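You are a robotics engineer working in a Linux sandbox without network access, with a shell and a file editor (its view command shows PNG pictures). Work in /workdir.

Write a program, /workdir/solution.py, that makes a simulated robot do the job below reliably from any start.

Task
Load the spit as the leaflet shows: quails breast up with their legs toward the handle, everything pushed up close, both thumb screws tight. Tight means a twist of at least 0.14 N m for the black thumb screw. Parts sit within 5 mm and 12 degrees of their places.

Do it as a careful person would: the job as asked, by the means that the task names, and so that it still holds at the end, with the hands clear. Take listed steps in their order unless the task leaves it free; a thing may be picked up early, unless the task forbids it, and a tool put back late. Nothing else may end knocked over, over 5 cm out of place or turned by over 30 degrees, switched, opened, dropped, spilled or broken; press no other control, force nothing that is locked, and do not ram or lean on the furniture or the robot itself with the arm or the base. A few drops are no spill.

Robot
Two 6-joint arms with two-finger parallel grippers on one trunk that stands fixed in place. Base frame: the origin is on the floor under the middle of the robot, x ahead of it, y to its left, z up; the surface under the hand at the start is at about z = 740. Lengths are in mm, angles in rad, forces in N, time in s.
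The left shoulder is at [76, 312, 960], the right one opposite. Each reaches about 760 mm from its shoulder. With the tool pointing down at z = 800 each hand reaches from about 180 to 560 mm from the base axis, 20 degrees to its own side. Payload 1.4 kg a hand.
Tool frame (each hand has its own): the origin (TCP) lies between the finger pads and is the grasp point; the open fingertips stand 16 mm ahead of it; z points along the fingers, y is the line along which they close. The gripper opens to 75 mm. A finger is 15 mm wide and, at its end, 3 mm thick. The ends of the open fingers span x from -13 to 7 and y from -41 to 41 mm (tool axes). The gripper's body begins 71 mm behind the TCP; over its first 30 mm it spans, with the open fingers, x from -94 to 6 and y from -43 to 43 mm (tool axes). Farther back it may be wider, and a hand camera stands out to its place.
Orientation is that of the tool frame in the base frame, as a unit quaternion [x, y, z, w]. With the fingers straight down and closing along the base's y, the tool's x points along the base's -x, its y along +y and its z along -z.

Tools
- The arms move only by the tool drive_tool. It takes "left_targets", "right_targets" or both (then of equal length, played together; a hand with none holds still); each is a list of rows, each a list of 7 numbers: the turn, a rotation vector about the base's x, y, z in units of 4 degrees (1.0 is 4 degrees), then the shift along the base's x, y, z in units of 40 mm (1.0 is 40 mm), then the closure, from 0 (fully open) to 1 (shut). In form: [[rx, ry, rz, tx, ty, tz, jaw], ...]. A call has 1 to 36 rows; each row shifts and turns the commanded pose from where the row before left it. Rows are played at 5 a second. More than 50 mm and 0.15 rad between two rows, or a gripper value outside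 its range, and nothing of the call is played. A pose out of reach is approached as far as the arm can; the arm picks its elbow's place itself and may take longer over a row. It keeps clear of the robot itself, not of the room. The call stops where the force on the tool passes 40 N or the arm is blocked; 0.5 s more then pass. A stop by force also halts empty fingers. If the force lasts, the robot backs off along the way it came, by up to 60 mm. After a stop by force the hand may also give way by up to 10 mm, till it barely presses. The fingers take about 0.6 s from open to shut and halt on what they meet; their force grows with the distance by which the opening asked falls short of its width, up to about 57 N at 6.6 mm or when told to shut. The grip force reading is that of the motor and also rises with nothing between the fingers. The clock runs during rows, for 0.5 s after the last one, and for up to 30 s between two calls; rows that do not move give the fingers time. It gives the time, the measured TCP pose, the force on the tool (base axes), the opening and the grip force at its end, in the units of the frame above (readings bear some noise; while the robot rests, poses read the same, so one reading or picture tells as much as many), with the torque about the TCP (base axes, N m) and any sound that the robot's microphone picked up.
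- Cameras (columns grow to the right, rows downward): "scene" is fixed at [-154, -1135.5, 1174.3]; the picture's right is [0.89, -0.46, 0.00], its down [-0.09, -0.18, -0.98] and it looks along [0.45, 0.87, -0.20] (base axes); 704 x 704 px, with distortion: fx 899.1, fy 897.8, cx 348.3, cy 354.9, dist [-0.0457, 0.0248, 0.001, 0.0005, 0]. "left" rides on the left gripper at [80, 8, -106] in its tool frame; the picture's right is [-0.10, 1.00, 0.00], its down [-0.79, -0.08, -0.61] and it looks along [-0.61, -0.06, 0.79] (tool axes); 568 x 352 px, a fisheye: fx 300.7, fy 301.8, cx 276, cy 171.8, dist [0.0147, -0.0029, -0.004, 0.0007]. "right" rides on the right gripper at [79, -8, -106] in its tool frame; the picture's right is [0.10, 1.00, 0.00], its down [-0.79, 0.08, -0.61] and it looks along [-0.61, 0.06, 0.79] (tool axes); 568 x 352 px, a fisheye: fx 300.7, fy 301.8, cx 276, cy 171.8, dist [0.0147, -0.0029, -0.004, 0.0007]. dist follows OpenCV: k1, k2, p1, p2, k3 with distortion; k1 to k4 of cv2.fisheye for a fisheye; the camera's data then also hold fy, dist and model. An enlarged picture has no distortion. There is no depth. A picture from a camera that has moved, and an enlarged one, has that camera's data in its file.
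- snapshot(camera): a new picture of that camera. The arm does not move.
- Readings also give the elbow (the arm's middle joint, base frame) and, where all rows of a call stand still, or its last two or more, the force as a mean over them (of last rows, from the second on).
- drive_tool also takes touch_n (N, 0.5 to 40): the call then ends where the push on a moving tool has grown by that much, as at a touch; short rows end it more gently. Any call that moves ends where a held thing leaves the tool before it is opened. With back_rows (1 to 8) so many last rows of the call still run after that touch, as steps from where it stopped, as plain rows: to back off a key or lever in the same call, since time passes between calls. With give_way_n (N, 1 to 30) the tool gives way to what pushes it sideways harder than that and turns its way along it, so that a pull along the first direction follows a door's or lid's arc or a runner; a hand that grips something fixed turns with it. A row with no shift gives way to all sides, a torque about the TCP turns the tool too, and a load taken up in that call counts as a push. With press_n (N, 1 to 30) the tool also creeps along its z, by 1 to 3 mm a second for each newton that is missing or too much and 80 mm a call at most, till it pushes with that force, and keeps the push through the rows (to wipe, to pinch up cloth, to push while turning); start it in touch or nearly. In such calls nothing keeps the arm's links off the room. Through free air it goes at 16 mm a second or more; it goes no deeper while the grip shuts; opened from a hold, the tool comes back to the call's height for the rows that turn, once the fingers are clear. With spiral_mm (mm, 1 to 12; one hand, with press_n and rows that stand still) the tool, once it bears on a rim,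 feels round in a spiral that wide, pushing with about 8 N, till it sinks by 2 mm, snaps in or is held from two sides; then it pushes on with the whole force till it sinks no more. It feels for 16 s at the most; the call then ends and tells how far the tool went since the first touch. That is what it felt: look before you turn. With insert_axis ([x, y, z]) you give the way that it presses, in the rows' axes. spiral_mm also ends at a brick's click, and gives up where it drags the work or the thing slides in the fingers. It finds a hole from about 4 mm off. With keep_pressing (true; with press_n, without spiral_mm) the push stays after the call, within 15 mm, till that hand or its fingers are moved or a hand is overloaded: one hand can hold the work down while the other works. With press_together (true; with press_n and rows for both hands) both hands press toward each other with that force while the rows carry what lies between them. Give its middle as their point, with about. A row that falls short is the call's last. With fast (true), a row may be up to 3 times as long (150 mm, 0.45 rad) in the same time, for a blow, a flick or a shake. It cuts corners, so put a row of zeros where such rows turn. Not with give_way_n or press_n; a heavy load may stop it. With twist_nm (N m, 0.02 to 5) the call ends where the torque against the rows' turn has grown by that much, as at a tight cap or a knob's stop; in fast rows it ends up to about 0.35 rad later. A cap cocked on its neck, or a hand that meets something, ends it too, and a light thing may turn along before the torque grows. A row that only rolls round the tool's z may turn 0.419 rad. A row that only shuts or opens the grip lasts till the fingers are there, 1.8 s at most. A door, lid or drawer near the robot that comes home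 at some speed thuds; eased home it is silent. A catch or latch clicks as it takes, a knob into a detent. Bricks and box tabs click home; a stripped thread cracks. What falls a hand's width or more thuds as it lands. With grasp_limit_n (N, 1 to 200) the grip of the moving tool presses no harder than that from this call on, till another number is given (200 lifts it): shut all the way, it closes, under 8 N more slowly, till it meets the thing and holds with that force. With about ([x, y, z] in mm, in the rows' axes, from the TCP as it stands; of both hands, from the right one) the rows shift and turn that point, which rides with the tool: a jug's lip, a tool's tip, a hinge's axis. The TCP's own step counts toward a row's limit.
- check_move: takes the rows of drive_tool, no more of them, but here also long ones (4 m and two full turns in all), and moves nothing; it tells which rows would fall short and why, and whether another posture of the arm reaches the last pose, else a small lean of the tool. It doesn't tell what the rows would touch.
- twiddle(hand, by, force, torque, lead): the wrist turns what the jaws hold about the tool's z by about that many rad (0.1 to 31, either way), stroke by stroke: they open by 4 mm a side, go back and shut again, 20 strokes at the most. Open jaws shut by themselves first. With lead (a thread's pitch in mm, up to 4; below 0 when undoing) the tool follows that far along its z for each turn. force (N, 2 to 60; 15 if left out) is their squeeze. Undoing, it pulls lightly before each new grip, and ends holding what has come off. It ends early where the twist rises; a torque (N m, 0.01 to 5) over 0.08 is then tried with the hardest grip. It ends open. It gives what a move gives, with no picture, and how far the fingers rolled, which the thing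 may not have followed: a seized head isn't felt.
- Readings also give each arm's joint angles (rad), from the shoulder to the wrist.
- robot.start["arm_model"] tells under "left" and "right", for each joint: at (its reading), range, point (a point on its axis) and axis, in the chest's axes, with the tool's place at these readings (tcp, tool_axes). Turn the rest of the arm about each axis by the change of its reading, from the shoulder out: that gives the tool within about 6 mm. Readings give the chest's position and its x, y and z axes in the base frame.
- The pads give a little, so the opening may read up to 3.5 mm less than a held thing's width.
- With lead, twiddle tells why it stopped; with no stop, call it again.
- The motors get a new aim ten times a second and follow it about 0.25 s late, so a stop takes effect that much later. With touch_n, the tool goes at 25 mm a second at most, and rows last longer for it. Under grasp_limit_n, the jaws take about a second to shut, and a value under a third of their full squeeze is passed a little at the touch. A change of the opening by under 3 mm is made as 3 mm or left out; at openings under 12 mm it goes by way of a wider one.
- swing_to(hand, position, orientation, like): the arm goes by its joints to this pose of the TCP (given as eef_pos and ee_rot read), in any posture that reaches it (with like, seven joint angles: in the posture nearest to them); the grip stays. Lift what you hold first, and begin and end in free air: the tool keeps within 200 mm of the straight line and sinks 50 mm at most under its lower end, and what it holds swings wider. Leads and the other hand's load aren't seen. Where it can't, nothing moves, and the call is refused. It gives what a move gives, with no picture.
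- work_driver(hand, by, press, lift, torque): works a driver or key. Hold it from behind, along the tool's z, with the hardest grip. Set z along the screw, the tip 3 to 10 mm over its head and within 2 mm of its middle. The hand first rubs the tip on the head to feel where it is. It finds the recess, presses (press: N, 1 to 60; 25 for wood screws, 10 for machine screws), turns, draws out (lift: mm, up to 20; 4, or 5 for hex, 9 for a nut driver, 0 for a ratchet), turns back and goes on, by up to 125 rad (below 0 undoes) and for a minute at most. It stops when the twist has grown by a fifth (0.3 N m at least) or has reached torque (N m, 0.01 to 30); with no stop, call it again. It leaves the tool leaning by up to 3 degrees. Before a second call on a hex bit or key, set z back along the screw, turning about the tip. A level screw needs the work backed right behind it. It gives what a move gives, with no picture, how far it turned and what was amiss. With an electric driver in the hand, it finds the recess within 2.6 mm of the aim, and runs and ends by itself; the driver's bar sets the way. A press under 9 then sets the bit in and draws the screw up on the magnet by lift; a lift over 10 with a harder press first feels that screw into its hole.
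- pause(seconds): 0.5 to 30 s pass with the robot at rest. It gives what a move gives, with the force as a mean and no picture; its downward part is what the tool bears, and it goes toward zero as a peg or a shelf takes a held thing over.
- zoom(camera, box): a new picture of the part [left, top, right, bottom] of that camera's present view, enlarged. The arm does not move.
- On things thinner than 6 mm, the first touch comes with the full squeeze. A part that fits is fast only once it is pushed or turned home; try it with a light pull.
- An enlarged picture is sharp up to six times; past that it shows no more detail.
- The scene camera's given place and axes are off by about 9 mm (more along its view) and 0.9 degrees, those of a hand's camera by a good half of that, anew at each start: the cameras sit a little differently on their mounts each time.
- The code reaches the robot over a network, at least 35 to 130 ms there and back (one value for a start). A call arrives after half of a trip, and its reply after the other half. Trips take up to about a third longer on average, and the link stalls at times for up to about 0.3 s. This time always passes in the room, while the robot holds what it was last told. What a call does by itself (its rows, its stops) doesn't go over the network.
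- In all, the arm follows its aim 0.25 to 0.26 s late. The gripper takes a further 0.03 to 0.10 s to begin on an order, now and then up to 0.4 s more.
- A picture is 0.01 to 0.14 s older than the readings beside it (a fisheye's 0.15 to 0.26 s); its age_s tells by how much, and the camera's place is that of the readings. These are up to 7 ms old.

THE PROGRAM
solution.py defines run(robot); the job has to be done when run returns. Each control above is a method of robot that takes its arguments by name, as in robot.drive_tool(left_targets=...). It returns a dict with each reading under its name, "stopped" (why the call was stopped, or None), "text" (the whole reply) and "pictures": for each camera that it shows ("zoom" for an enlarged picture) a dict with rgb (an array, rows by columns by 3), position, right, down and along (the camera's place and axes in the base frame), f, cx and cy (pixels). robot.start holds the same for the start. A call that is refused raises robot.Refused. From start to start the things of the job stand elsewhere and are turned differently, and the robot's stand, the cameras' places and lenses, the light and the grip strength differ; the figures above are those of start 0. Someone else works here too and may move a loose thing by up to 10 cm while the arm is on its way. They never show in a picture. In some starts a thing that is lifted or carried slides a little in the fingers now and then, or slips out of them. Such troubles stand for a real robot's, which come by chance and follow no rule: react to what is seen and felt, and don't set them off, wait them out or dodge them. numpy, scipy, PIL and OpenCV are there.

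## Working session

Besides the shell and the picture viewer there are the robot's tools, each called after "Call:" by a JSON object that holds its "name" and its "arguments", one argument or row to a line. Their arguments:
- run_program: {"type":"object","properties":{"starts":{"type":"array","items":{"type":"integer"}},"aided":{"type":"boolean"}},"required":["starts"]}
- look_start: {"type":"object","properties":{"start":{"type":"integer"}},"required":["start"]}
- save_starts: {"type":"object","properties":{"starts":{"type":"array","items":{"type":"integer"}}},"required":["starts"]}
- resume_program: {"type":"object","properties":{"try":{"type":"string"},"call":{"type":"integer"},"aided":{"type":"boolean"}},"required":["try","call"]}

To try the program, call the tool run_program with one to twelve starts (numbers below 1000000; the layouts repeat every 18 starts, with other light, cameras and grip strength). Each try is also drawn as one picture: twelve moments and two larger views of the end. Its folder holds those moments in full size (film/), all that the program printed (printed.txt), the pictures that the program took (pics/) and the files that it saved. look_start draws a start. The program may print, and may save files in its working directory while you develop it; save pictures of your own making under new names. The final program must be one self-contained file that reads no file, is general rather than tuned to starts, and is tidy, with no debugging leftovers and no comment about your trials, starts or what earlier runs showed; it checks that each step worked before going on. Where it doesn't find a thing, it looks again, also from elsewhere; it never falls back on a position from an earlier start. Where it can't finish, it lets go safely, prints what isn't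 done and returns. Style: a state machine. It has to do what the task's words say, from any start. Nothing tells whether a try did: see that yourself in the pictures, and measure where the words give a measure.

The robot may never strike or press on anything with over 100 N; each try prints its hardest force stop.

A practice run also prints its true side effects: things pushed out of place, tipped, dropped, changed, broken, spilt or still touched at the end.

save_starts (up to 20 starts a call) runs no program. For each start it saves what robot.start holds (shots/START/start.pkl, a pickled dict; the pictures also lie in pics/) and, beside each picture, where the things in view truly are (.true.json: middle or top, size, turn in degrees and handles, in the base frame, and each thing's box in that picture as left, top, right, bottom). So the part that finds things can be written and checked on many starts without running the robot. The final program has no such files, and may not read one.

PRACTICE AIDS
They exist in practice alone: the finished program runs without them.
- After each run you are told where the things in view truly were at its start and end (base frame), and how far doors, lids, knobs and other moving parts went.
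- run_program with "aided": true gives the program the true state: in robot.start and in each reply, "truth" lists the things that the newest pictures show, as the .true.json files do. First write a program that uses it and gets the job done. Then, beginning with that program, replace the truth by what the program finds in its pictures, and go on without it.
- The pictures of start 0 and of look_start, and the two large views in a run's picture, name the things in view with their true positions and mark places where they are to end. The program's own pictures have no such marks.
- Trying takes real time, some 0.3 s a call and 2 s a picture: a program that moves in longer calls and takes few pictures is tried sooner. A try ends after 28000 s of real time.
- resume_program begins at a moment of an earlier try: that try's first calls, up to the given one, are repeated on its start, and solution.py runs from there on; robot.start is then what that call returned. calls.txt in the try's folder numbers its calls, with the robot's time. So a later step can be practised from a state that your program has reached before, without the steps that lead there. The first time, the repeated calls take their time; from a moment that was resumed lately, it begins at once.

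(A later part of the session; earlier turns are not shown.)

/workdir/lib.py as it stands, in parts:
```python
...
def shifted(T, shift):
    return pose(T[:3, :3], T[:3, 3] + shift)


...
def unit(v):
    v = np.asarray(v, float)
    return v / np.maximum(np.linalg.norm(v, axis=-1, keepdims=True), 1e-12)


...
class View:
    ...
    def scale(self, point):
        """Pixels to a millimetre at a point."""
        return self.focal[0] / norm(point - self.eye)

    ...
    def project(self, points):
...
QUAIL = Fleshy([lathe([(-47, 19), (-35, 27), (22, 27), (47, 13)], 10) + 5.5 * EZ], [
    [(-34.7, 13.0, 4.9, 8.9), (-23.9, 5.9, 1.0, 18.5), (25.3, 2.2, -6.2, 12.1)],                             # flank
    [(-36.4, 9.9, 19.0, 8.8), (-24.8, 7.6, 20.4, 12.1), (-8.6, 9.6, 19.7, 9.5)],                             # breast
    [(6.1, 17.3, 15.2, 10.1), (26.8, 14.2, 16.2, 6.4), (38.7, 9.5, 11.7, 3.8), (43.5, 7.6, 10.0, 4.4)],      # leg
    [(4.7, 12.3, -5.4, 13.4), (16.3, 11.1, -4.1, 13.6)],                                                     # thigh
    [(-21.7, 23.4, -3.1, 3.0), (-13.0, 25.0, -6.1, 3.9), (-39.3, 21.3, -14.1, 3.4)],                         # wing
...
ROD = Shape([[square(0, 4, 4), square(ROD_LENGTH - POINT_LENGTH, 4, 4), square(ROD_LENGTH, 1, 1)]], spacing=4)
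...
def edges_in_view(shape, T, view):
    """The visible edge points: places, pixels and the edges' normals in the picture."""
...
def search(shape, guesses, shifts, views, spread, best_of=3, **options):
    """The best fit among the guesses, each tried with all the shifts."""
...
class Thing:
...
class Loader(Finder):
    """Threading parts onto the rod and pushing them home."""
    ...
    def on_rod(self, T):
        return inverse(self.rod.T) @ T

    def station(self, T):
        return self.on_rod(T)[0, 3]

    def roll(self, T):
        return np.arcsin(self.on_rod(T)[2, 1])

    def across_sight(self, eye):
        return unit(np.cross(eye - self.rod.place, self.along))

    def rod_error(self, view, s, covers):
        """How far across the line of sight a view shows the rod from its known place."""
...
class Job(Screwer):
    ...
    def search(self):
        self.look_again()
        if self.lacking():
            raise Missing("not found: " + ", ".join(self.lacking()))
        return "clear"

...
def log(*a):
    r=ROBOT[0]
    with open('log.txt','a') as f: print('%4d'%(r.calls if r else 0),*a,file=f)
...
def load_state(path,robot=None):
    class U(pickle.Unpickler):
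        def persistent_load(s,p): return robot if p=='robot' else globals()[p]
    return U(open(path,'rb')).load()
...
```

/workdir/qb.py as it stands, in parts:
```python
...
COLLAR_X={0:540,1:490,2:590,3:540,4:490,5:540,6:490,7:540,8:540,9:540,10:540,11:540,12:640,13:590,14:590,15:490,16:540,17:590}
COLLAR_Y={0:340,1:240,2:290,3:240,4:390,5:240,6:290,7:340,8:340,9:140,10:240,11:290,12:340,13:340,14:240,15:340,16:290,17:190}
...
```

```bash
cd /workdir && cat > qe.py <<'EOF'
from qb import *
import lib
CASES=load_state('surveys/quails.pkl')
def views_of(c):
    out=[]
    for v in c['views']:
        v=copy.copy(v); v.rgb=cv2.imdecode(v.rgb,1); b,sh=v.blind; v.blind=np.unpackbits(b)[:sh[0]*sh[1]].reshape(sh)>0; out.append(v)
    return out
def loader(c):
    j=Loader.__new__(Loader); j.rod=Thing('rod',ROD,c['rod'][0]); j.length=c['rod'][1]; j.loaded=[]; return j
def truth(c):
    return np.array([COLLAR_Y[c['start']]-c['centre'][1],c['centre'][0]-COLLAR_X[c['start']],c['centre'][2]-825.5]),(c['yaw']+90+180)%360-180
def near_rod(c):
    p,yaw=truth(c); return abs(p[1])<15 and abs(p[2])<15
def judged(c,T,vs):
    j=loader(c); p,yaw=truth(c); v=vs[-1]
    if c['who']=='check_hold':
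        T=shifted(T,-j.rod_error(v,j.station(T),[Thing('',QUAIL,T)]+v.screens))
        if p[0]<440:
            inward=np.cross(j.along,j.across_sight(v.eye)); T=shifted(T,inward*(-1.2-j.on_rod(T)[2,3])/inward[2])
    R=j.on_rod(T); y=np.degrees(np.arctan2(R[1,0],R[0,0]))
    return np.array([R[0,3]-p[0],R[1,3]-p[1],R[2,3]-p[2],y-yaw,R[1,3]-p[1]-44*np.radians(y-yaw),np.degrees(j.roll(T)),np.degrees(np.arcsin(R[2,0]))])
if __name__=='__main__':
    for i,c in enumerate(CASES):
        if near_rod(c):
            vs=views_of(c); j=loader(c); look=j.rod.T[:3,:3].T@unit(c['T'][:3,3]-vs[-1].eye)
            print(i,c['run'][1:],c['file'].split('/')[-1][1:5],c['who'][:5],len(c['guesses']),'%.2f'%c['f'],'true',*truth(c),'t',c['tilt'],'look',look*10,'err',judged(c,c['T'],vs))
EOF
timeout 400 python3 qe.py
```

```text
3 43_start7 0536 check 45 0.52 true [505.    0.   -5.5] 0.0 t 18.0 look [ 3.7  0.4 -9.3] err [  0.9   0.1  -3.2  -0.8   0.6  -0.6 -16.1]
4 43_start7 0554 check 5 0.54 true [411.   -2.    0.5] 0.0 t 1.0 look [ 6.2  0.4 -7.9] err [ 4.3 -0.1 -1.7 -0.2  0.1 -0.4 -0.1]
5 43_start7 0568 measu 3 0.59 true [412.    0.   -1.5] 0.0 t 0.0 look [-6.1 -1.9 -7.7] err [-1.7  0.7 -0.9  0.6  0.3  0.6 -0.1]
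6 43_start7 0572 take 3 0.46 true [412.    0.   -1.5] 0.0 t 0.0 look [ 7.1  4.4 -5.5] err [ 3.8  4.  -0.1 -0.3  4.2  0.8 -0.1]
7 43_start7 0577 check 5 0.53 true [411.    4.   -1.5] 2.0 t 3.0 look [ 7.7  3.3 -5.4] err [ 3.4 -1.   0.3 -0.7 -0.5 -0.2 -0.2]
8 43_start7 0596 check 5 0.56 true [131.   -4.   -0.5] 1.0 t 4.0 look [ 7.9  3.  -5.4] err [ 2.9 -1.4 -0.7 -1.1 -0.6 -1.   0.7]
9 43_start7 0617 check 5 0.51 true [93.  -1.   0.5] -1.0 t 4.0 look [ 7.9  3.  -5.4] err [-1.  -0.2 -1.7  0.1 -0.3 -0.2  0.4]
10 43_start7 0631 measu 3 0.31 true [94.   6.  -1.5] 2.0 t 20.0 look [-0.7  6.2 -7.8] err [-1.4 -1.7 -0.   1.  -2.5 -0.6  0.1]
14 44_start6 0355 check 45 0.55 true [501.   -2.   -1.5] 0.0 t 3.0 look [ 6.   0.3 -8. ] err [ 1.6  1.2 -0.3 -0.6  1.7  0.3 -5. ]
15 44_start6 0367 check 5 0.55 true [373.    2.   -1.5] 0.0 t 1.0 look [ 6.6  0.4 -7.5] err [ 0.8  0.9  0.3 -0.1  0.9  0.7 -0.3]
19 44_start7 0295 check 5 0.64 true [501.   -1.    2.5] 0.0 t 1.0 look [ 3.6  0.4 -9.3] err [ 2.1  0.1 -4.8  0.7 -0.4 -0.1  0.6]
20 44_start7 0310 check 25 0.38 true [380.    3.   -0.5] 5.0 t 3.0 look [ 3.1  0.4 -9.5] err [-5.3 -2.4 -0.7  1.8 -3.8 -6.1 -0.1]
21 44_start7 0327 measu 9 0.56 true [379.   -2.   -1.5] 2.0 t 0.0 look [ 1.1  0.4 -9.9] err [ 0.4 -0.   0.   0.2 -0.2  0.3  0.1]
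22 44_start7 0338 check 25 0.43 true [380.   -2.   -1.5] 1.0 t 0.0 look [ 7.7  2.1 -6. ] err [-2.   3.1  0.3 -3.2  5.5  1.5 -2.3]
23 44_start7 0346 check 25 0.34 true [153.   -4.   -1.5] -6.0 t 8.0 look [ 7.8  2.3 -5.8] err [-19.8   1.1   0.3   7.6  -4.7 -17.9   1.5]
24 44_start7 0375 measu 9 0.20 true [106.   -6.   -1.5] -9.0 t 18.0 look [ -0.8  -0.3 -10. ] err [-21.6  -2.7   0.3   3.7  -5.6  23.3  -0.2]
25 44_start7 0382 measu 9 0.23 true [106.   -6.   -1.5] -9.0 t 18.0 look [ -0.3   0.4 -10. ] err [-3.9  3.7  0.2  4.5  0.3 -1.6 -0.1]
29 44_start8 0278 check 5 0.67 true [498.    3.    2.5] 1.0 t 0.0 look [ 3.1  0.9 -9.5] err [ 3.9 -0.1 -1.1  0.2 -0.2  0.7  0.2]
30 44_start8 0293 check 5 0.71 true [373.   -4.   -1.5] -1.0 t 0.0 look [ 3.2  0.6 -9.5] err [ 5.5 -0.7  0.3 -0.4 -0.4 -0.1 -0.2]
31 44_start8 0308 measu 9 0.60 true [372.    1.   -1.5] 0.0 t 0.0 look [  0.9   0.3 -10. ] err [ 3.6 -0.5  0.2 -0.2 -0.4  1.3  0.3]
32 44_start8 0320 check 5 0.50 true [372.    3.   -1.5] -4.0 t 1.0 look [ 7.7  2.2 -6. ] err [ 1.5  0.9  0.3  0.3  0.7  2.7 -1.9]
33 44_start8 0328 check 25 0.32 true [154.   -6.   -1.5] -6.0 t 5.0 look [ 8.2  2.3 -5.3] err [-12.4   0.8   0.3  -3.2   3.2  10.5  -4.7]
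34 44_start8 0355 measu 9 0.20 true [103.    0.   -1.5] 0.0 t 0.0 look [ -0.2   0.5 -10. ] err [ -9.7   2.7  -0.5  -0.6   3.2 -23.3   0.2]
35 44_start8 0362 measu 9 0.54 true [103.    0.   -1.5] 0.0 t 0.0 look [ -0.2   0.4 -10. ] err [ 2.  -0.4  0.5 -0.1 -0.3 -0.1 -0.3]
36 44_start8 0369 measu 9 0.58 true [103.    0.   -1.5] 0.0 t 0.0 look [ -0.3   0.4 -10. ] err [ 1.6 -1.2  0.9 -0.  -1.2  0.4 -0.1]
37 44_start8 0379 check 5 0.53 true [104.   -1.   -1.5] 0.0 t 0.0 look [ 6.  -0.4 -8. ] err [ 1.3  0.7  0.3 -0.5  1.1  0.5 -0.4]
38 44_start8 0403 measu 9 0.58 true [93.   0.  -1.5] 0.0 t 0.0 look [ -0.5   0.3 -10. ] err [ 1.3 -1.1  0.9 -0.1 -1.   0.7  0.1]
39 44_start8 0499 measu 9 0.65 true [93.  -1.  -1.5] -1.0 t 0.0 look [-1.3  0.3 -9.9] err [ 1.7 -0.4  0.7  0.1 -0.5  1.5  0.1]
62 45_start11 0383 check 5 0.56 true [502.   -2.   -2.5] 0.0 t 1.0 look [ 6.1  0.1 -7.9] err [-0.1  0.2  0.4 -0.2  0.3 -0.2 -0. ]
63 45_start11 0397 check 5 0.56 true [398.   -4.   -1.5] 1.0 t 1.0 look [ 5.9  0.2 -8. ] err [ 0.5  0.1  0.3 -0.3  0.3  0.1 -1.3]
64 45_start11 0414 measu 9 0.63 true [399.    0.   -1.5] 0.0 t 0.0 look [  0.8   0.4 -10. ] err [-1.1 -0.2  0.6  0.2 -0.3 -0.   0. ]
65 45_start11 0425 check 25 0.50 true [398.   -1.   -1.5] 0.0 t 2.0 look [ 7.8  3.9 -4.9] err [ 3.1 -1.   0.3 -0.  -1.   0.1  0.1]
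66 45_start11 0433 check 5 0.51 true [133.    1.   -1.5] 0.0 t 2.0 look [ 7.8  3.9 -4.9] err [ 0.6  1.   0.3  0.1  0.9  0.4 -0.3]
67 45_start11 0464 measu 9 0.57 true [93.  -2.  -1.5] 0.0 t 0.0 look [ -0.4   0.  -10. ] err [ 0.2  0.1  0.4 -0.9  0.7  0.5 -0.2]
68 45_start11 0547 measu 9 0.54 true [93.  -1.  -1.5] 0.0 t 0.0 look [ 1.2  0.1 -9.9] err [ 0.  -1.1  0.6 -0.7 -0.6 -0.   0.2]
72 45_start11 0574 check 45 0.47 true [499.   -2.   -2.5] 0.0 t 0.0 look [ 5.8  0.2 -8.1] err [ 0.  -0.3  0.2  1.1 -1.2 -0.6  0.4]
73 45_start11 0590 check 5 0.56 true [384.   -3.   -1.5] 0.0 t 0.0 look [ 5.6  0.3 -8.3] err [ 2.3 -0.8  0.3  0.2 -1.  -0.6 -0.8]
74 45_start11 0605 measu 9 0.60 true [385.    1.   -1.5] 0.0 t 0.0 look [ 1.   0.5 -9.9] err [ 1.6 -0.2 -0.1  0.5 -0.6  0.2 -0.5]
75 45_start11 0616 check 5 0.52 true [385.    1.   -1.5] -6.0 t 1.0 look [-9.3  0.4 -3.8] err [-0.5 -0.4  0.3  2.2 -2.2 -3.2 -0.8]
76 45_start11 0623 check 5 0.55 true [246.    1.   -0.5] -4.0 t 3.0 look [-9.2  0.  -4. ] err [-1.1 -0.8 -0.7  1.8 -2.2 -0.5 -0.4]
77 45_start11 0657 measu 9 0.41 true [218.   10.   -1.5] 0.0 t 7.0 look [ -0.    0.5 -10. ] err [ -1.8  -2.3   0.3   2.3  -4.1 -17.2   0.6]
78 45_start11 0665 check 25 0.54 true [219.    8.   -1.5] -3.0 t 6.0 look [ 6.3  1.6 -7.6] err [ -0.1  -3.7   0.3   3.1  -6.1 -17.4   0.3]
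79 45_start11 0669 check 25 0.56 true [219.    8.   -1.5] -3.0 t 6.0 look [ 6.3  1.6 -7.6] err [ -0.2  -3.7   0.3   3.3  -6.2 -17.8  -0.1]
80 45_start11 0686 measu 9 0.30 true [220.    7.   -1.5] -5.0 t 5.0 look [ -0.2   0.5 -10. ] err [ -1.2  -2.8   0.    4.   -5.8 -22.8   0.2]
81 45_start11 0696 check 25 0.47 true [220.    7.   -1.5] -5.0 t 4.0 look [ 6.   1.9 -7.8] err [ 4.1 -1.2  0.3 -0.3 -0.9 -5.1 -0.8]
82 45_start11 0720 measu 9 0.31 true [214.   10.   -1.5] 0.0 t 1.0 look [ -0.4   0.6 -10. ] err [ -0.9  -1.7  -0.1  -5.5   2.5 -24.4   0.3]
83 45_start11 0729 check 25 0.46 true [214.    9.   -1.5] -1.0 t 0.0 look [ 6.1  1.7 -7.7] err [  2.4  -3.6   0.3   1.1  -4.5 -16.    2.9]
84 45_start11 0733 check 25 0.47 true [214.    9.   -1.5] -1.0 t 1.0 look [ 6.   1.9 -7.7] err [ 1.4 -3.   0.3  1.4 -4.  -7.   2.8]
85 45_start11 0750 measu 9 0.33 true [216.    8.   -1.5] -3.0 t 0.0 look [ -0.3   0.4 -10. ] err [  0.8  -3.   -0.3   1.3  -3.9 -20.4   0.4]
86 45_start11 0762 check 25 0.55 true [219.    8.   -1.5] -2.0 t 6.0 look [ 6.   1.9 -7.8] err [  0.4  -1.8   0.3   0.2  -2.  -11.1   0.4]
87 45_start11 0786 measu 9 0.33 true [215.   10.   -1.5] 0.0 t 3.0 look [ -0.3   0.7 -10. ] err [  0.3  -3.2  -0.2   0.5  -3.6 -18.9  -0.1]
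88 45_start11 0798 check 25 0.56 true [215.    8.   -1.5] -1.0 t 4.0 look [ 5.9  1.8 -7.8] err [ 3.9 -0.1  0.3  0.2 -0.3 -1.4 -0.3]
89 45_start11 0822 measu 9 0.30 true [214.    9.   -1.5] -2.0 t 0.0 look [ -0.3   0.5 -10. ] err [  0.3  -3.   -0.3   1.   -3.7 -21.    0.1]
90 45_start11 0832 check 25 0.51 true [216.    5.   -1.5] -7.0 t 0.0 look [ 6.2  1.6 -7.6] err [ 3.5 -0.6  0.3  0.9 -1.4 -3.5 -0.6]
91 45_start11 0857 measu 9 0.35 true [211.   10.   -1.5] 0.0 t 0.0 look [ -0.5   0.7 -10. ] err [  0.1  -1.   -0.1  -4.1   2.2 -25.5  -0.2]
95 45_start17 0641 check 45 0.46 true [500.   -6.   -4.5] 1.0 t 2.0 look [ 5.5  2.4 -8. ] err [ 1.3  0.4 -0.8  0.   0.4 -0.7  0.8]
96 45_start17 0653 check 45 0.45 true [505.   -3.   -2.5] 0.0 t 3.0 look [ 5.5  2.4 -8. ] err [ 0.3  1.4  0.8 -0.2  1.6 -0.3  0.3]
97 45_start17 0669 check 5 0.48 true [305.   -1.   -0.5] 0.0 t 3.0 look [ 5.5  2.5 -8. ] err [ 1.6  1.1 -0.7 -0.3  1.3  0.2 -0.9]
98 45_start17 0686 measu 9 0.66 true [305.    0.   -1.5] 1.0 t 0.0 look [ 1.6  2.2 -9.6] err [ 1.5 -0.1 -0.1 -0.6  0.4  0.5  0.1]
99 45_start17 0693 check 25 0.47 true [305.    4.   -1.5] -1.0 t 4.0 look [-7.6  4.6 -4.5] err [ 2.7 -0.6  0.3 -0.5 -0.2  0.6  1. ]
100 45_start17 0700 check 5 0.51 true [132.    0.   -0.5] 0.0 t 6.0 look [-7.9  4.3 -4.4] err [ 2.1  0.1 -0.7 -0.7  0.6 -0.3  1. ]
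101 45_start17 0732 measu 9 0.61 true [93.   1.  -1.5] -1.0 t 0.0 look [-0.6  3.7 -9.3] err [ 1.2 -0.  -0.1  0.1 -0.1 -0.3  0.1]
102 45_start17 0813 measu 9 0.65 true [93.   2.  -1.5] -1.0 t 0.0 look [ 2.3 -0.2 -9.7] err [ 1.9 -0.6  0.   0.2 -0.8  0.3  0.1]
106 45_start17 0840 check 5 0.52 true [503.   -7.   -8.5] 0.0 t 2.0 look [ 5.7  2.3 -7.9] err [ 1.7  0.8  0.2 -0.4  1.1 -1.5  0.3]
107 45_start17 0856 check 5 0.48 true [292.    0.   -1.5] 0.0 t 1.0 look [ 5.6  2.6 -7.9] err [ 0.6  0.2  0.3 -0.1  0.2  0.2 -0.2]
108 45_start17 0869 measu 9 0.65 true [292.    0.   -1.5] 0.0 t 0.0 look [ 1.6  2.3 -9.6] err [ 1.1  0.   0.   0.2 -0.2  0.2 -0. ]
109 45_start17 0880 check 5 0.50 true [291.    1.   -1.5] -1.0 t 0.0 look [ 2.4  5.1 -8.3] err [ 2.  -1.2  0.3  2.  -2.7  0.2 -0.2]
110 45_start17 0886 check 25 0.45 true [244.    2.   -1.5] -2.0 t 0.0 look [ 2.5  5.  -8.3] err [-0.3 -1.2  0.3  1.2 -2.1 -0.1  0.5]
111 45_start17 0902 measu 9 0.58 true [241.    2.   -1.5] -2.0 t 0.0 look [ 1.1  5.6 -8.2] err [ 1.6  0.1 -0.4 -0.2  0.3  0.1 -0. ]
112 45_start17 0913 check 25 0.54 true [241.    2.   -1.5] -3.0 t 1.0 look [-5.4  5.1 -6.7] err [ 2.7 -0.1  0.3  0.3 -0.4  8.2  0.3]
113 45_start17 0917 check 25 0.35 true [242.    1.   -0.5] -1.0 t 8.0 look [-5.3  4.3 -7.3] err [ 7.2  6.8 -0.7 -8.9 13.6 17.2 -7.3]
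```

```bash
cd /workdir && cat > qv.py <<'EOF'
from qe import *
ids=[int(a) for a in sys.argv[1:]]
ims=[]
for i in ids:
    v=views_of(CASES[i])[-1]
    L=cv2.GaussianBlur(np.log(v.rgb.astype(np.float32)+25),(0,0),1.5)
    rg=L[...,0]-L[...,1]; gb=L[...,1]-L[...,2]
    m=rg-0.5*gb
    a=np.clip((m-np.median(m[~v.blind]))/0.12*200+50,0,255).astype(np.uint8)
    ims+=[cv2.resize(v.rgb[...,::-1],(260,260),interpolation=cv2.INTER_AREA),cv2.resize(np.dstack([a]*3),(260,260),interpolation=cv2.INTER_AREA)]
    cv2.putText(ims[-2],str(i),(5,20),0,.6,(0,255,255),2)
n=6; ims+=[ims[0]*0]*(-len(ims)%n)
cv2.imwrite('v/a.png',np.vstack([np.hstack(ims[i:i+n]) for i in range(0,len(ims),n)]))
EOF
timeout 200 python3 qv.py 3 8 14 22 33 29 62 76 78 95 99 113
```

```text
(no output)
```

View /workdir/v/a.png

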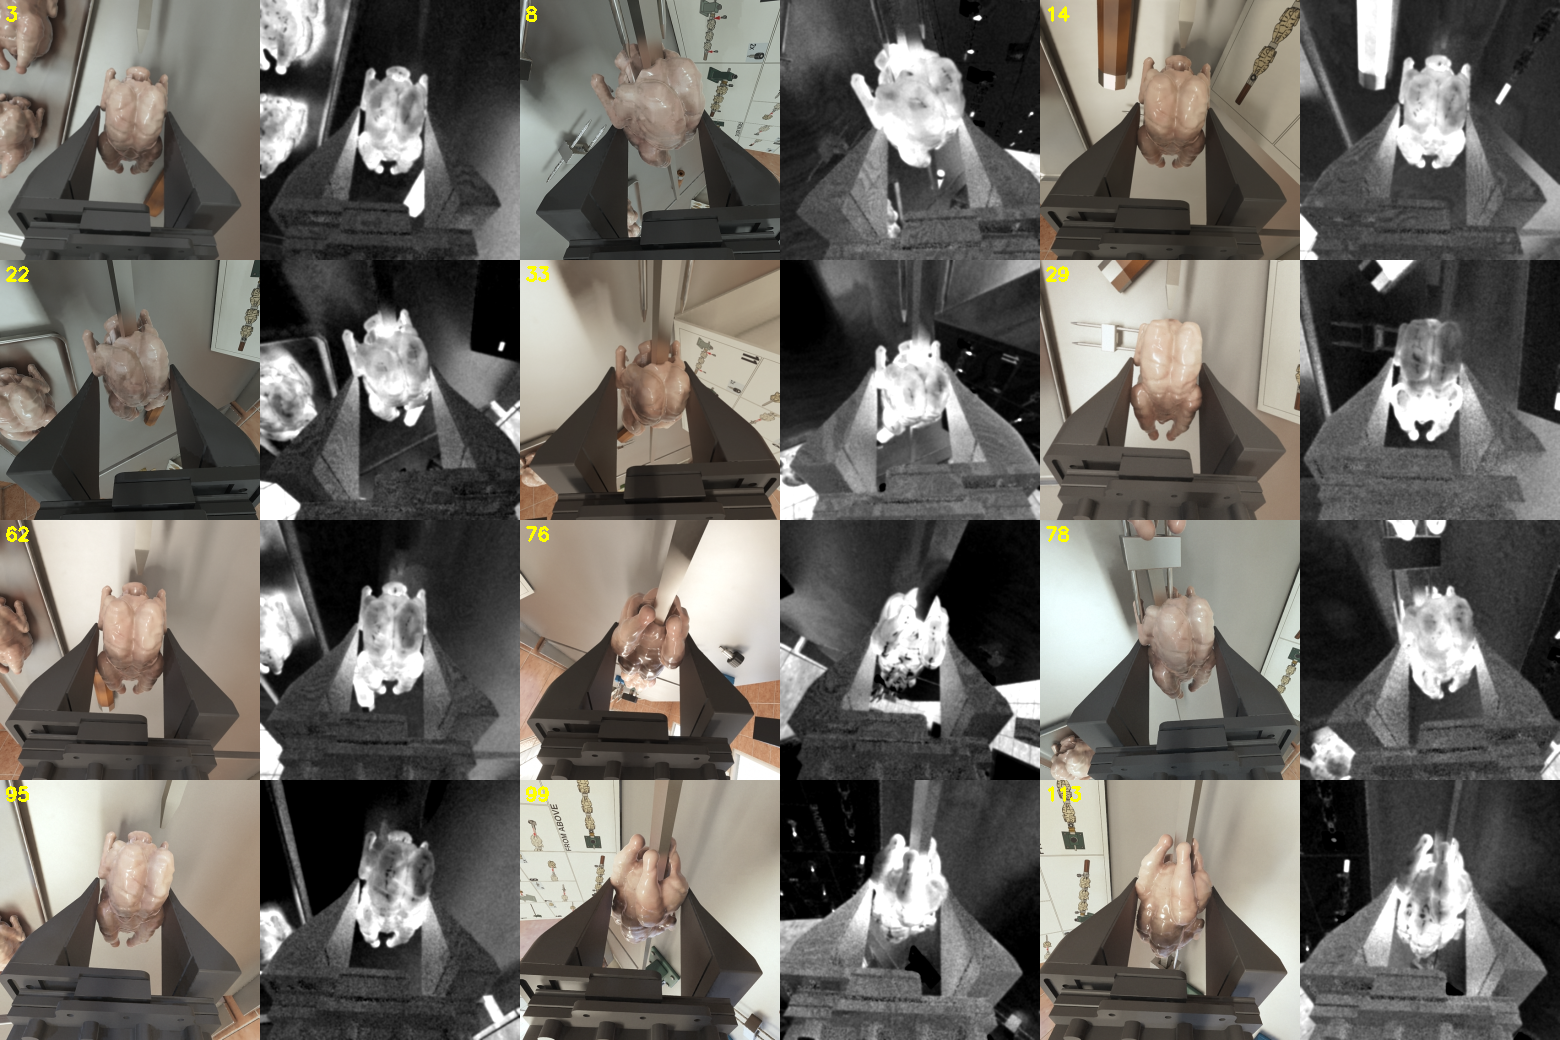

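```bash
cd /workdir && cat > qt.py <<'EOF'
from qe import *
def flesh(view,gain=16,lum=0.0,w=0.04,k=0.5):
    v=copy.copy(view); L=np.log(view.rgb.astype(np.float32)+25)
    m=cv2.GaussianBlur(L@np.float32([1,-1-k,k]),(0,0),1.2)
    t=np.tanh(np.maximum(m-np.percentile(m[~view.blind],40),0)/w)
    g=128+gain*t
    v.rgb=np.dstack([g,g,np.exp(lum*L.mean(2)+(1-lum)*5)-25 if lum else g]); return v
SP=(5,4,3,2.5,2,1.5,1.2)
def run_case(c,f,refine=False):
    vs=views_of(c); ds=[f(v) for v in vs]
    T,found=search(QUAIL,c['guesses'],c['shifts'],ds,c['spread'],spans=SP,view_slack=0.9 if len(vs)>1 else 0.05)
    return judged(c,T,vs),found
if __name__=='__main__':
    VAR=[lambda v:v,flesh,lambda v:flesh(v,lum=.4),lambda v:flesh(v,w=.07,gain=24,lum=.4)]
    part=int(sys.argv[1])
    for i,c in enumerate(CASES):
        if near_rod(c) and i%2==part and not 77<i<92:
            out='%3d %s %2d '%(i,c['who'][:2],len(c['guesses']))
            for f in VAR:
                e,found=run_case(c,f); out+='| %.2f %5.1f %5.1f %5.1f %4.0f '%(found,e[0],e[1],e[4],e[5])
            print(out,flush=True)
EOF
(timeout 500 python3 qt.py 0 > o1.txt & timeout 500 python3 qt.py 1 > o2.txt; wait); sort -n o1.txt o2.txt
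```

```text
  3 ch 45 | 0.52   0.9   0.1   0.6   -1 | 0.35  -1.9   1.2   2.1   -1 | 0.37  -2.1   1.0   2.3   -1 | 0.34  -0.8   1.2   2.3   -1 
  4 ch  5 | 0.54   4.3  -0.1   0.1   -0 | 0.36   5.0  -0.1   0.2   -0 | 0.42   3.3  -0.2  -0.0   -0 | 0.44   4.2  -0.1   0.0   -0 
  5 me  3 | 0.59  -1.7   0.7   0.3    1 | 0.38  -1.7   0.5  -0.2    0 | 0.43  -1.4   0.6   0.4    1 | 0.50  -1.6   0.6  -0.0    1 
  6 ta  3 | 0.48   4.9   1.8  -0.6    1 | 0.17  -1.3  -0.2   2.0    1 | 0.34   4.8   1.6  -0.9    1 | 0.36   4.8   1.6  -0.8    1 
  7 ch  5 | 0.42   3.8  -2.0  -0.0    0 | 0.21   7.6   0.3  -0.6   -1 | 0.32   6.5   0.2  -0.5   -1 | 0.33   6.6   0.2  -0.2   -1 
  8 ch  5 | 0.56   2.9  -1.4  -0.6   -1 | 0.29   4.8  -0.8  -0.3   -1 | 0.38   2.4  -1.5  -0.6   -2 | 0.40   2.8  -1.3  -0.5   -1 
  9 ch  5 | 0.51  -1.0  -0.2  -0.3   -0 | 0.28   0.4  -0.1  -0.1   -0 | 0.37  -1.2  -0.2  -0.3   -0 | 0.36  -1.2  -0.1  -0.2   -0 
 10 me  3 | 0.32   0.9  -1.0   4.4    1 | 0.15   1.9  -4.3  -5.2   -2 | 0.22  -1.4  -1.9  -2.8   -0 | 0.22   1.3  -1.6   4.2   -1 
 14 ch 45 | 0.55   1.6   1.2   1.7    0 | 0.41   0.6   0.7   0.8   -0 | 0.44   0.7   0.6   1.0   -0 | 0.42   1.6   1.2   1.8    0 
 15 ch  5 | 0.55   0.8   0.9   0.9    1 | 0.30   0.9   0.2   0.3    1 | 0.40   0.8   0.8   1.0    1 | 0.43   0.8   0.7   0.8    1 
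 19 ch  5 | 0.64   2.1   0.1  -0.4   -0 | 0.48   2.0   0.3   0.0   -0 | 0.57   2.0   0.2  -0.1   -0 | 0.60   2.1   0.2  -0.2   -0 
 20 ch 25 | 0.38  -5.3  -2.4  -3.8   -6 | 0.27  -2.2  -1.7  -2.5    2 | 0.35  -5.3  -2.5  -3.7   -6 | 0.34  -5.3  -2.5  -3.7   -6 
 21 me  9 | 0.56   0.4  -0.0  -0.2    0 | 0.38   0.8  -0.4  -0.9    2 | 0.47   0.6  -0.3  -0.8    1 | 0.52   0.5  -0.3  -0.6    1 
 22 ch 25 | 0.43  -2.0   3.1   5.5    2 | 0.28  -0.1   1.1  -0.7    9 | 0.30  -1.6   2.5   5.6    2 | 0.32  -1.7  -0.2  -1.9    1 
 23 ch 25 | 0.34 -19.8   1.1  -4.7  -18 | 0.19 -13.4  -4.3  -1.2  -14 | 0.23 -15.9   2.6   2.5   19 | 0.22 -19.7   1.1  -4.7  -18 
 24 me  9 | 0.20 -21.6  -2.7  -5.6   23 | 0.09 -13.3   4.2  -5.0    3 | 0.13 -12.3   3.1  -3.7    3 | 0.13 -12.3   3.1  -3.7    3 
 25 me  9 | 0.23  -3.9   3.7   0.3   -2 | 0.26   1.5  -3.6  -3.9   20 | 0.18  -0.4   1.3  -0.9    0 | 0.21  -0.4   1.5  -0.3   -0 
 29 ch  5 | 0.67   3.9  -0.1  -0.2    1 | 0.45   4.2   0.6   1.5    1 | 0.60   3.8   0.7   1.4    1 | 0.62   3.8   0.7   1.5    1 
 30 ch  5 | 0.71   5.5  -0.7  -0.4   -0 | 0.36   6.5  -0.5  -0.5   -1 | 0.57   5.5  -0.8  -0.6   -0 | 0.55   5.5  -0.8  -0.6   -0 
 31 me  9 | 0.60   3.6  -0.5  -0.4    1 | 0.26   4.8  -0.9  -1.5    1 | 0.41   3.5  -0.8  -0.4    1 | 0.47   3.4  -0.7  -0.4    1 
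 32 ch  5 | 0.50   1.5   0.9   0.7    3 | 0.23   2.4   0.3  -2.0    1 | 0.34   1.6   1.0   0.9    3 | 0.32   1.6   1.0   0.8    3 
 33 ch 25 | 0.32 -12.4   0.8   3.2   11 | 0.10 -25.8  -4.2  -1.8   19 | 0.18 -12.6   0.8   3.2   10 | 0.17 -12.5   0.7   3.2   10 
 34 me  9 | 0.20  -9.7   2.7   3.2  -23 | 0.06  -9.4   2.9  -0.0  -22 | 0.11 -10.0   2.5   2.5  -23 | 0.12  -9.9   2.7   3.0  -23 
 35 me  9 | 0.54   2.0  -0.4  -0.3   -0 | 0.27   2.5  -1.5  -2.4    1 | 0.39   2.0  -0.4  -0.3   -1 | 0.42   2.1  -0.5  -0.4   -1 
 36 me  9 | 0.58   1.6  -1.2  -1.2    0 | 0.26   2.2  -2.0  -2.8    0 | 0.40   1.7  -1.1  -0.9    1 | 0.43   1.6  -1.2  -1.2    1 
 37 ch  5 | 0.53   1.3   0.7   1.1    1 | 0.34   1.2   0.7   1.2    1 | 0.42   1.2   0.8   1.2    1 | 0.44   1.3   0.7   1.2    1 
 38 me  9 | 0.58   1.3  -1.1  -1.0    1 | 0.28   1.9  -2.0  -3.0    1 | 0.43   1.5  -1.0  -0.9    1 | 0.48   1.4  -1.2  -1.2    1 
 39 me  9 | 0.65   1.7  -0.4  -0.5    1 | 0.23   2.0  -1.0  -1.4   -0 | 0.47   1.7  -0.4  -0.5    1 | 0.49   1.7  -0.5  -0.7    1 
 62 ch  5 | 0.56  -0.1   0.2   0.3   -0 | 0.25   0.2  -0.1   0.5   -0 | 0.44  -0.2   0.2   0.3   -0 | 0.44  -0.1   0.2   0.4   -0 
 63 ch  5 | 0.56   0.5   0.1   0.3    0 | 0.34   1.1  -0.1   0.4    0 | 0.45   0.5   0.2   0.4    0 | 0.46   0.6   0.1   0.3    0 
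 64 me  9 | 0.63  -1.1  -0.2  -0.3   -0 | 0.31  -0.9  -0.0  -0.7   -1 | 0.43  -0.8   0.0  -0.0   -0 | 0.49  -1.0  -0.0  -0.2   -0 
 65 ch 25 | 0.50   3.1  -1.0  -1.0    0 | 0.25   1.1  -0.2   0.3   -0 | 0.34   2.9  -2.3  -0.7    0 | 0.35   1.2  -0.6  -0.6   -0 
 66 ch  5 | 0.51   0.6   1.0   0.9    0 | 0.22   2.4   1.7   1.6    1 | 0.34   0.8   1.1   1.2    1 | 0.34   1.3   1.3   1.7    1 
 67 me  9 | 0.57   0.2   0.1   0.7    0 | 0.26   0.1  -1.3  -1.8   -0 | 0.42  -0.0  -0.0   0.6    0 | 0.45  -0.2  -1.0  -1.3   -2 
 68 me  9 | 0.54   0.0  -1.1  -0.6   -0 | 0.22   2.4  -1.1  -1.9   -1 | 0.38   0.0  -1.2  -0.7    0 | 0.40   0.5  -1.2  -1.2    0 
 72 ch 45 | 0.47   0.0  -0.3  -1.2   -1 | 0.27  -1.1  -1.8  -1.2   -0 | 0.37   0.1  -1.2  -1.4   -1 | 0.36  -0.6  -1.9  -1.1   -1 
 73 ch  5 | 0.56   2.3  -0.8  -1.0   -1 | 0.30   2.6  -0.7  -1.2   -1 | 0.42   2.7  -0.8  -1.0   -1 | 0.40   2.0  -1.1  -1.5   -1 
 74 me  9 | 0.60   1.6  -0.2  -0.6    0 | 0.37   1.8  -0.3  -1.0    0 | 0.45   1.6  -0.3  -0.7   -1 | 0.51   1.5  -0.3  -0.5   -1 
 75 ch  5 | 0.52  -0.5  -0.4  -2.2   -3 | 0.37   0.4   1.3   1.1   -3 | 0.40  -0.3  -0.4  -2.2   -3 | 0.45  -0.4  -0.4  -2.2   -3 
 76 ch  5 | 0.55  -1.1  -0.8  -2.2   -1 | 0.27  -0.9   0.6   0.7   -3 | 0.27   1.1  -0.0   0.8   -3 | 0.26   1.0  -0.1   0.7   -3 
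 77 me  9 | 0.41  -1.8  -2.3  -4.1  -17 | 0.22  -2.2  -2.3  -4.2  -19 | 0.34  -1.5  -2.5  -3.8  -16 | 0.32  -1.6  -2.4  -3.9  -16 
 95 ch 45 | 0.46   1.3   0.4   0.4   -1 | 0.37   0.7   1.1   1.9   -1 | 0.36   1.2   0.3   0.3   -1 | 0.39   0.7   0.4   0.5   -1 
 96 ch 45 | 0.45   0.3   1.4   1.6   -0 | 0.31  -0.3   1.9   2.5   -0 | 0.37   0.0   1.3   1.6   -0 | 0.33  -0.7   1.3   1.6   -0 
 97 ch  5 | 0.48   1.6   1.1   1.3    0 | 0.29   1.6   1.6   1.9    0 | 0.41   1.3   1.7   2.5    0 | 0.40   1.4   1.7   2.4    0 
 98 me  9 | 0.66   1.5  -0.1   0.4    1 | 0.37   2.0  -1.0  -0.7   -1 | 0.49   1.7  -0.8  -0.5   -0 | 0.54   1.7  -0.7  -0.4   -0 
 99 ch 25 | 0.47   2.7  -0.6  -0.2    1 | 0.16   2.4  -3.4  -4.2    1 | 0.27   3.5  -1.4  -0.8    1 | 0.27   1.8   4.0   7.8  -19 
100 ch  5 | 0.51   2.1   0.1   0.6   -0 | 0.27   3.3   1.1   2.8   -0 | 0.42   2.3   0.0   0.6   -0 | 0.43   2.6  -0.0   0.6   -0 
101 me  9 | 0.61   1.2  -0.0  -0.1   -0 | 0.24   1.0  -0.8  -1.0    1 | 0.45   1.6  -0.5  -0.5    0 | 0.50   1.3  -0.4  -0.4    0 
102 me  9 | 0.65   1.9  -0.6  -0.8    0 | 0.27   1.5  -0.9  -0.6   -1 | 0.47   1.8  -0.6  -1.0    0 | 0.52   1.9  -0.7  -1.2    1 
106 ch  5 | 0.52   1.7   0.8   1.1   -1 | 0.33   2.5   1.4   1.6   -2 | 0.42   1.6   0.8   1.1   -2 | 0.43   1.6   0.8   1.1   -1 
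107 ch  5 | 0.48   0.6   0.2   0.2    0 | 0.31   1.6   0.6   0.1    0 | 0.40   0.9   0.5   0.7    1 | 0.38   0.7   0.4   0.6    0 
108 me  9 | 0.65   1.1   0.0  -0.2    0 | 0.36   1.2  -0.7  -0.9   -0 | 0.49   1.2  -0.4  -0.5   -0 | 0.55   1.2  -0.3  -0.5   -0 
109 ch  5 | 0.50   2.0  -1.2  -2.7    0 | 0.17   1.7   0.9   0.3    0 | 0.31   1.8  -1.3  -2.7    0 | 0.33   1.9  -1.2  -2.6    0 
110 ch 25 | 0.45  -0.3  -1.2  -2.1   -0 | 0.21   0.7   2.2   1.1    8 | 0.35   1.1  -2.8  -4.8   -9 | 0.37   1.1  -2.8  -4.5   -9 
111 me  9 | 0.58   1.6   0.1   0.3    0 | 0.30   1.6  -1.4  -1.5   -1 | 0.43   1.6  -0.2  -0.2   -0 | 0.56   1.6  -0.4  -0.3   -0 
112 ch 25 | 0.54   2.7  -0.1  -0.4    8 | 0.27   2.9  -0.0   0.1    0 | 0.39   2.8  -0.2   0.0    0 | 0.42   2.8  -0.1   0.3    0 
113 ch 25 | 0.35   7.2   6.8  13.6   17 | 0.19   2.8  -0.2  -0.5   -8 | 0.30   2.0   0.7   1.0    9 | 0.35   1.6  -0.5   0.1    1 
```

```bash
cd /workdir && cat > qo.py <<'EOF'
from qe import *
def crop(v,T,shape,S=390):
    u=v.project(T[:3,3]+T[:3,2]*5); r=58*v.scale(T[:3,3]); k=S/(2*r)
    M=np.array([[k,0,S/2-k*u[0]],[0,k,S/2-k*u[1]]]); im=cv2.warpAffine(v.rgb[...,::-1].copy(),M,(S,S),flags=cv2.INTER_AREA)
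    for a in edges_in_view(shape,T,v)[1]: cv2.circle(im,ip((a@M[:,:2].T+M[:,2])*8),6,(0,200,0),-1,cv2.LINE_AA,3)
    return im
def sheet(items,shape,n=4):
    ims=[]
    for i,k,T in items:
        ims.append(crop(views_of(CASES[i])[k],T,shape)); cv2.putText(ims[-1],str(i),(5,20),0,.6,(0,255,255),2)
    ims+=[ims[0]*0]*(-len(ims)%n); cv2.imwrite('v/a.png',np.vstack([np.hstack(ims[i:i+n]) for i in range(0,len(ims),n)]))
if __name__=='__main__': sheet([(abs(int(a)),-1 if int(a)>0 else 0,CASES[abs(int(a))]['T']) for a in sys.argv[1:]],QUAIL)
EOF
timeout 200 python3 qo.py 8 19 32 66 76 97 100 109 -64 64 -21 -108
```

```text
(no output)
```

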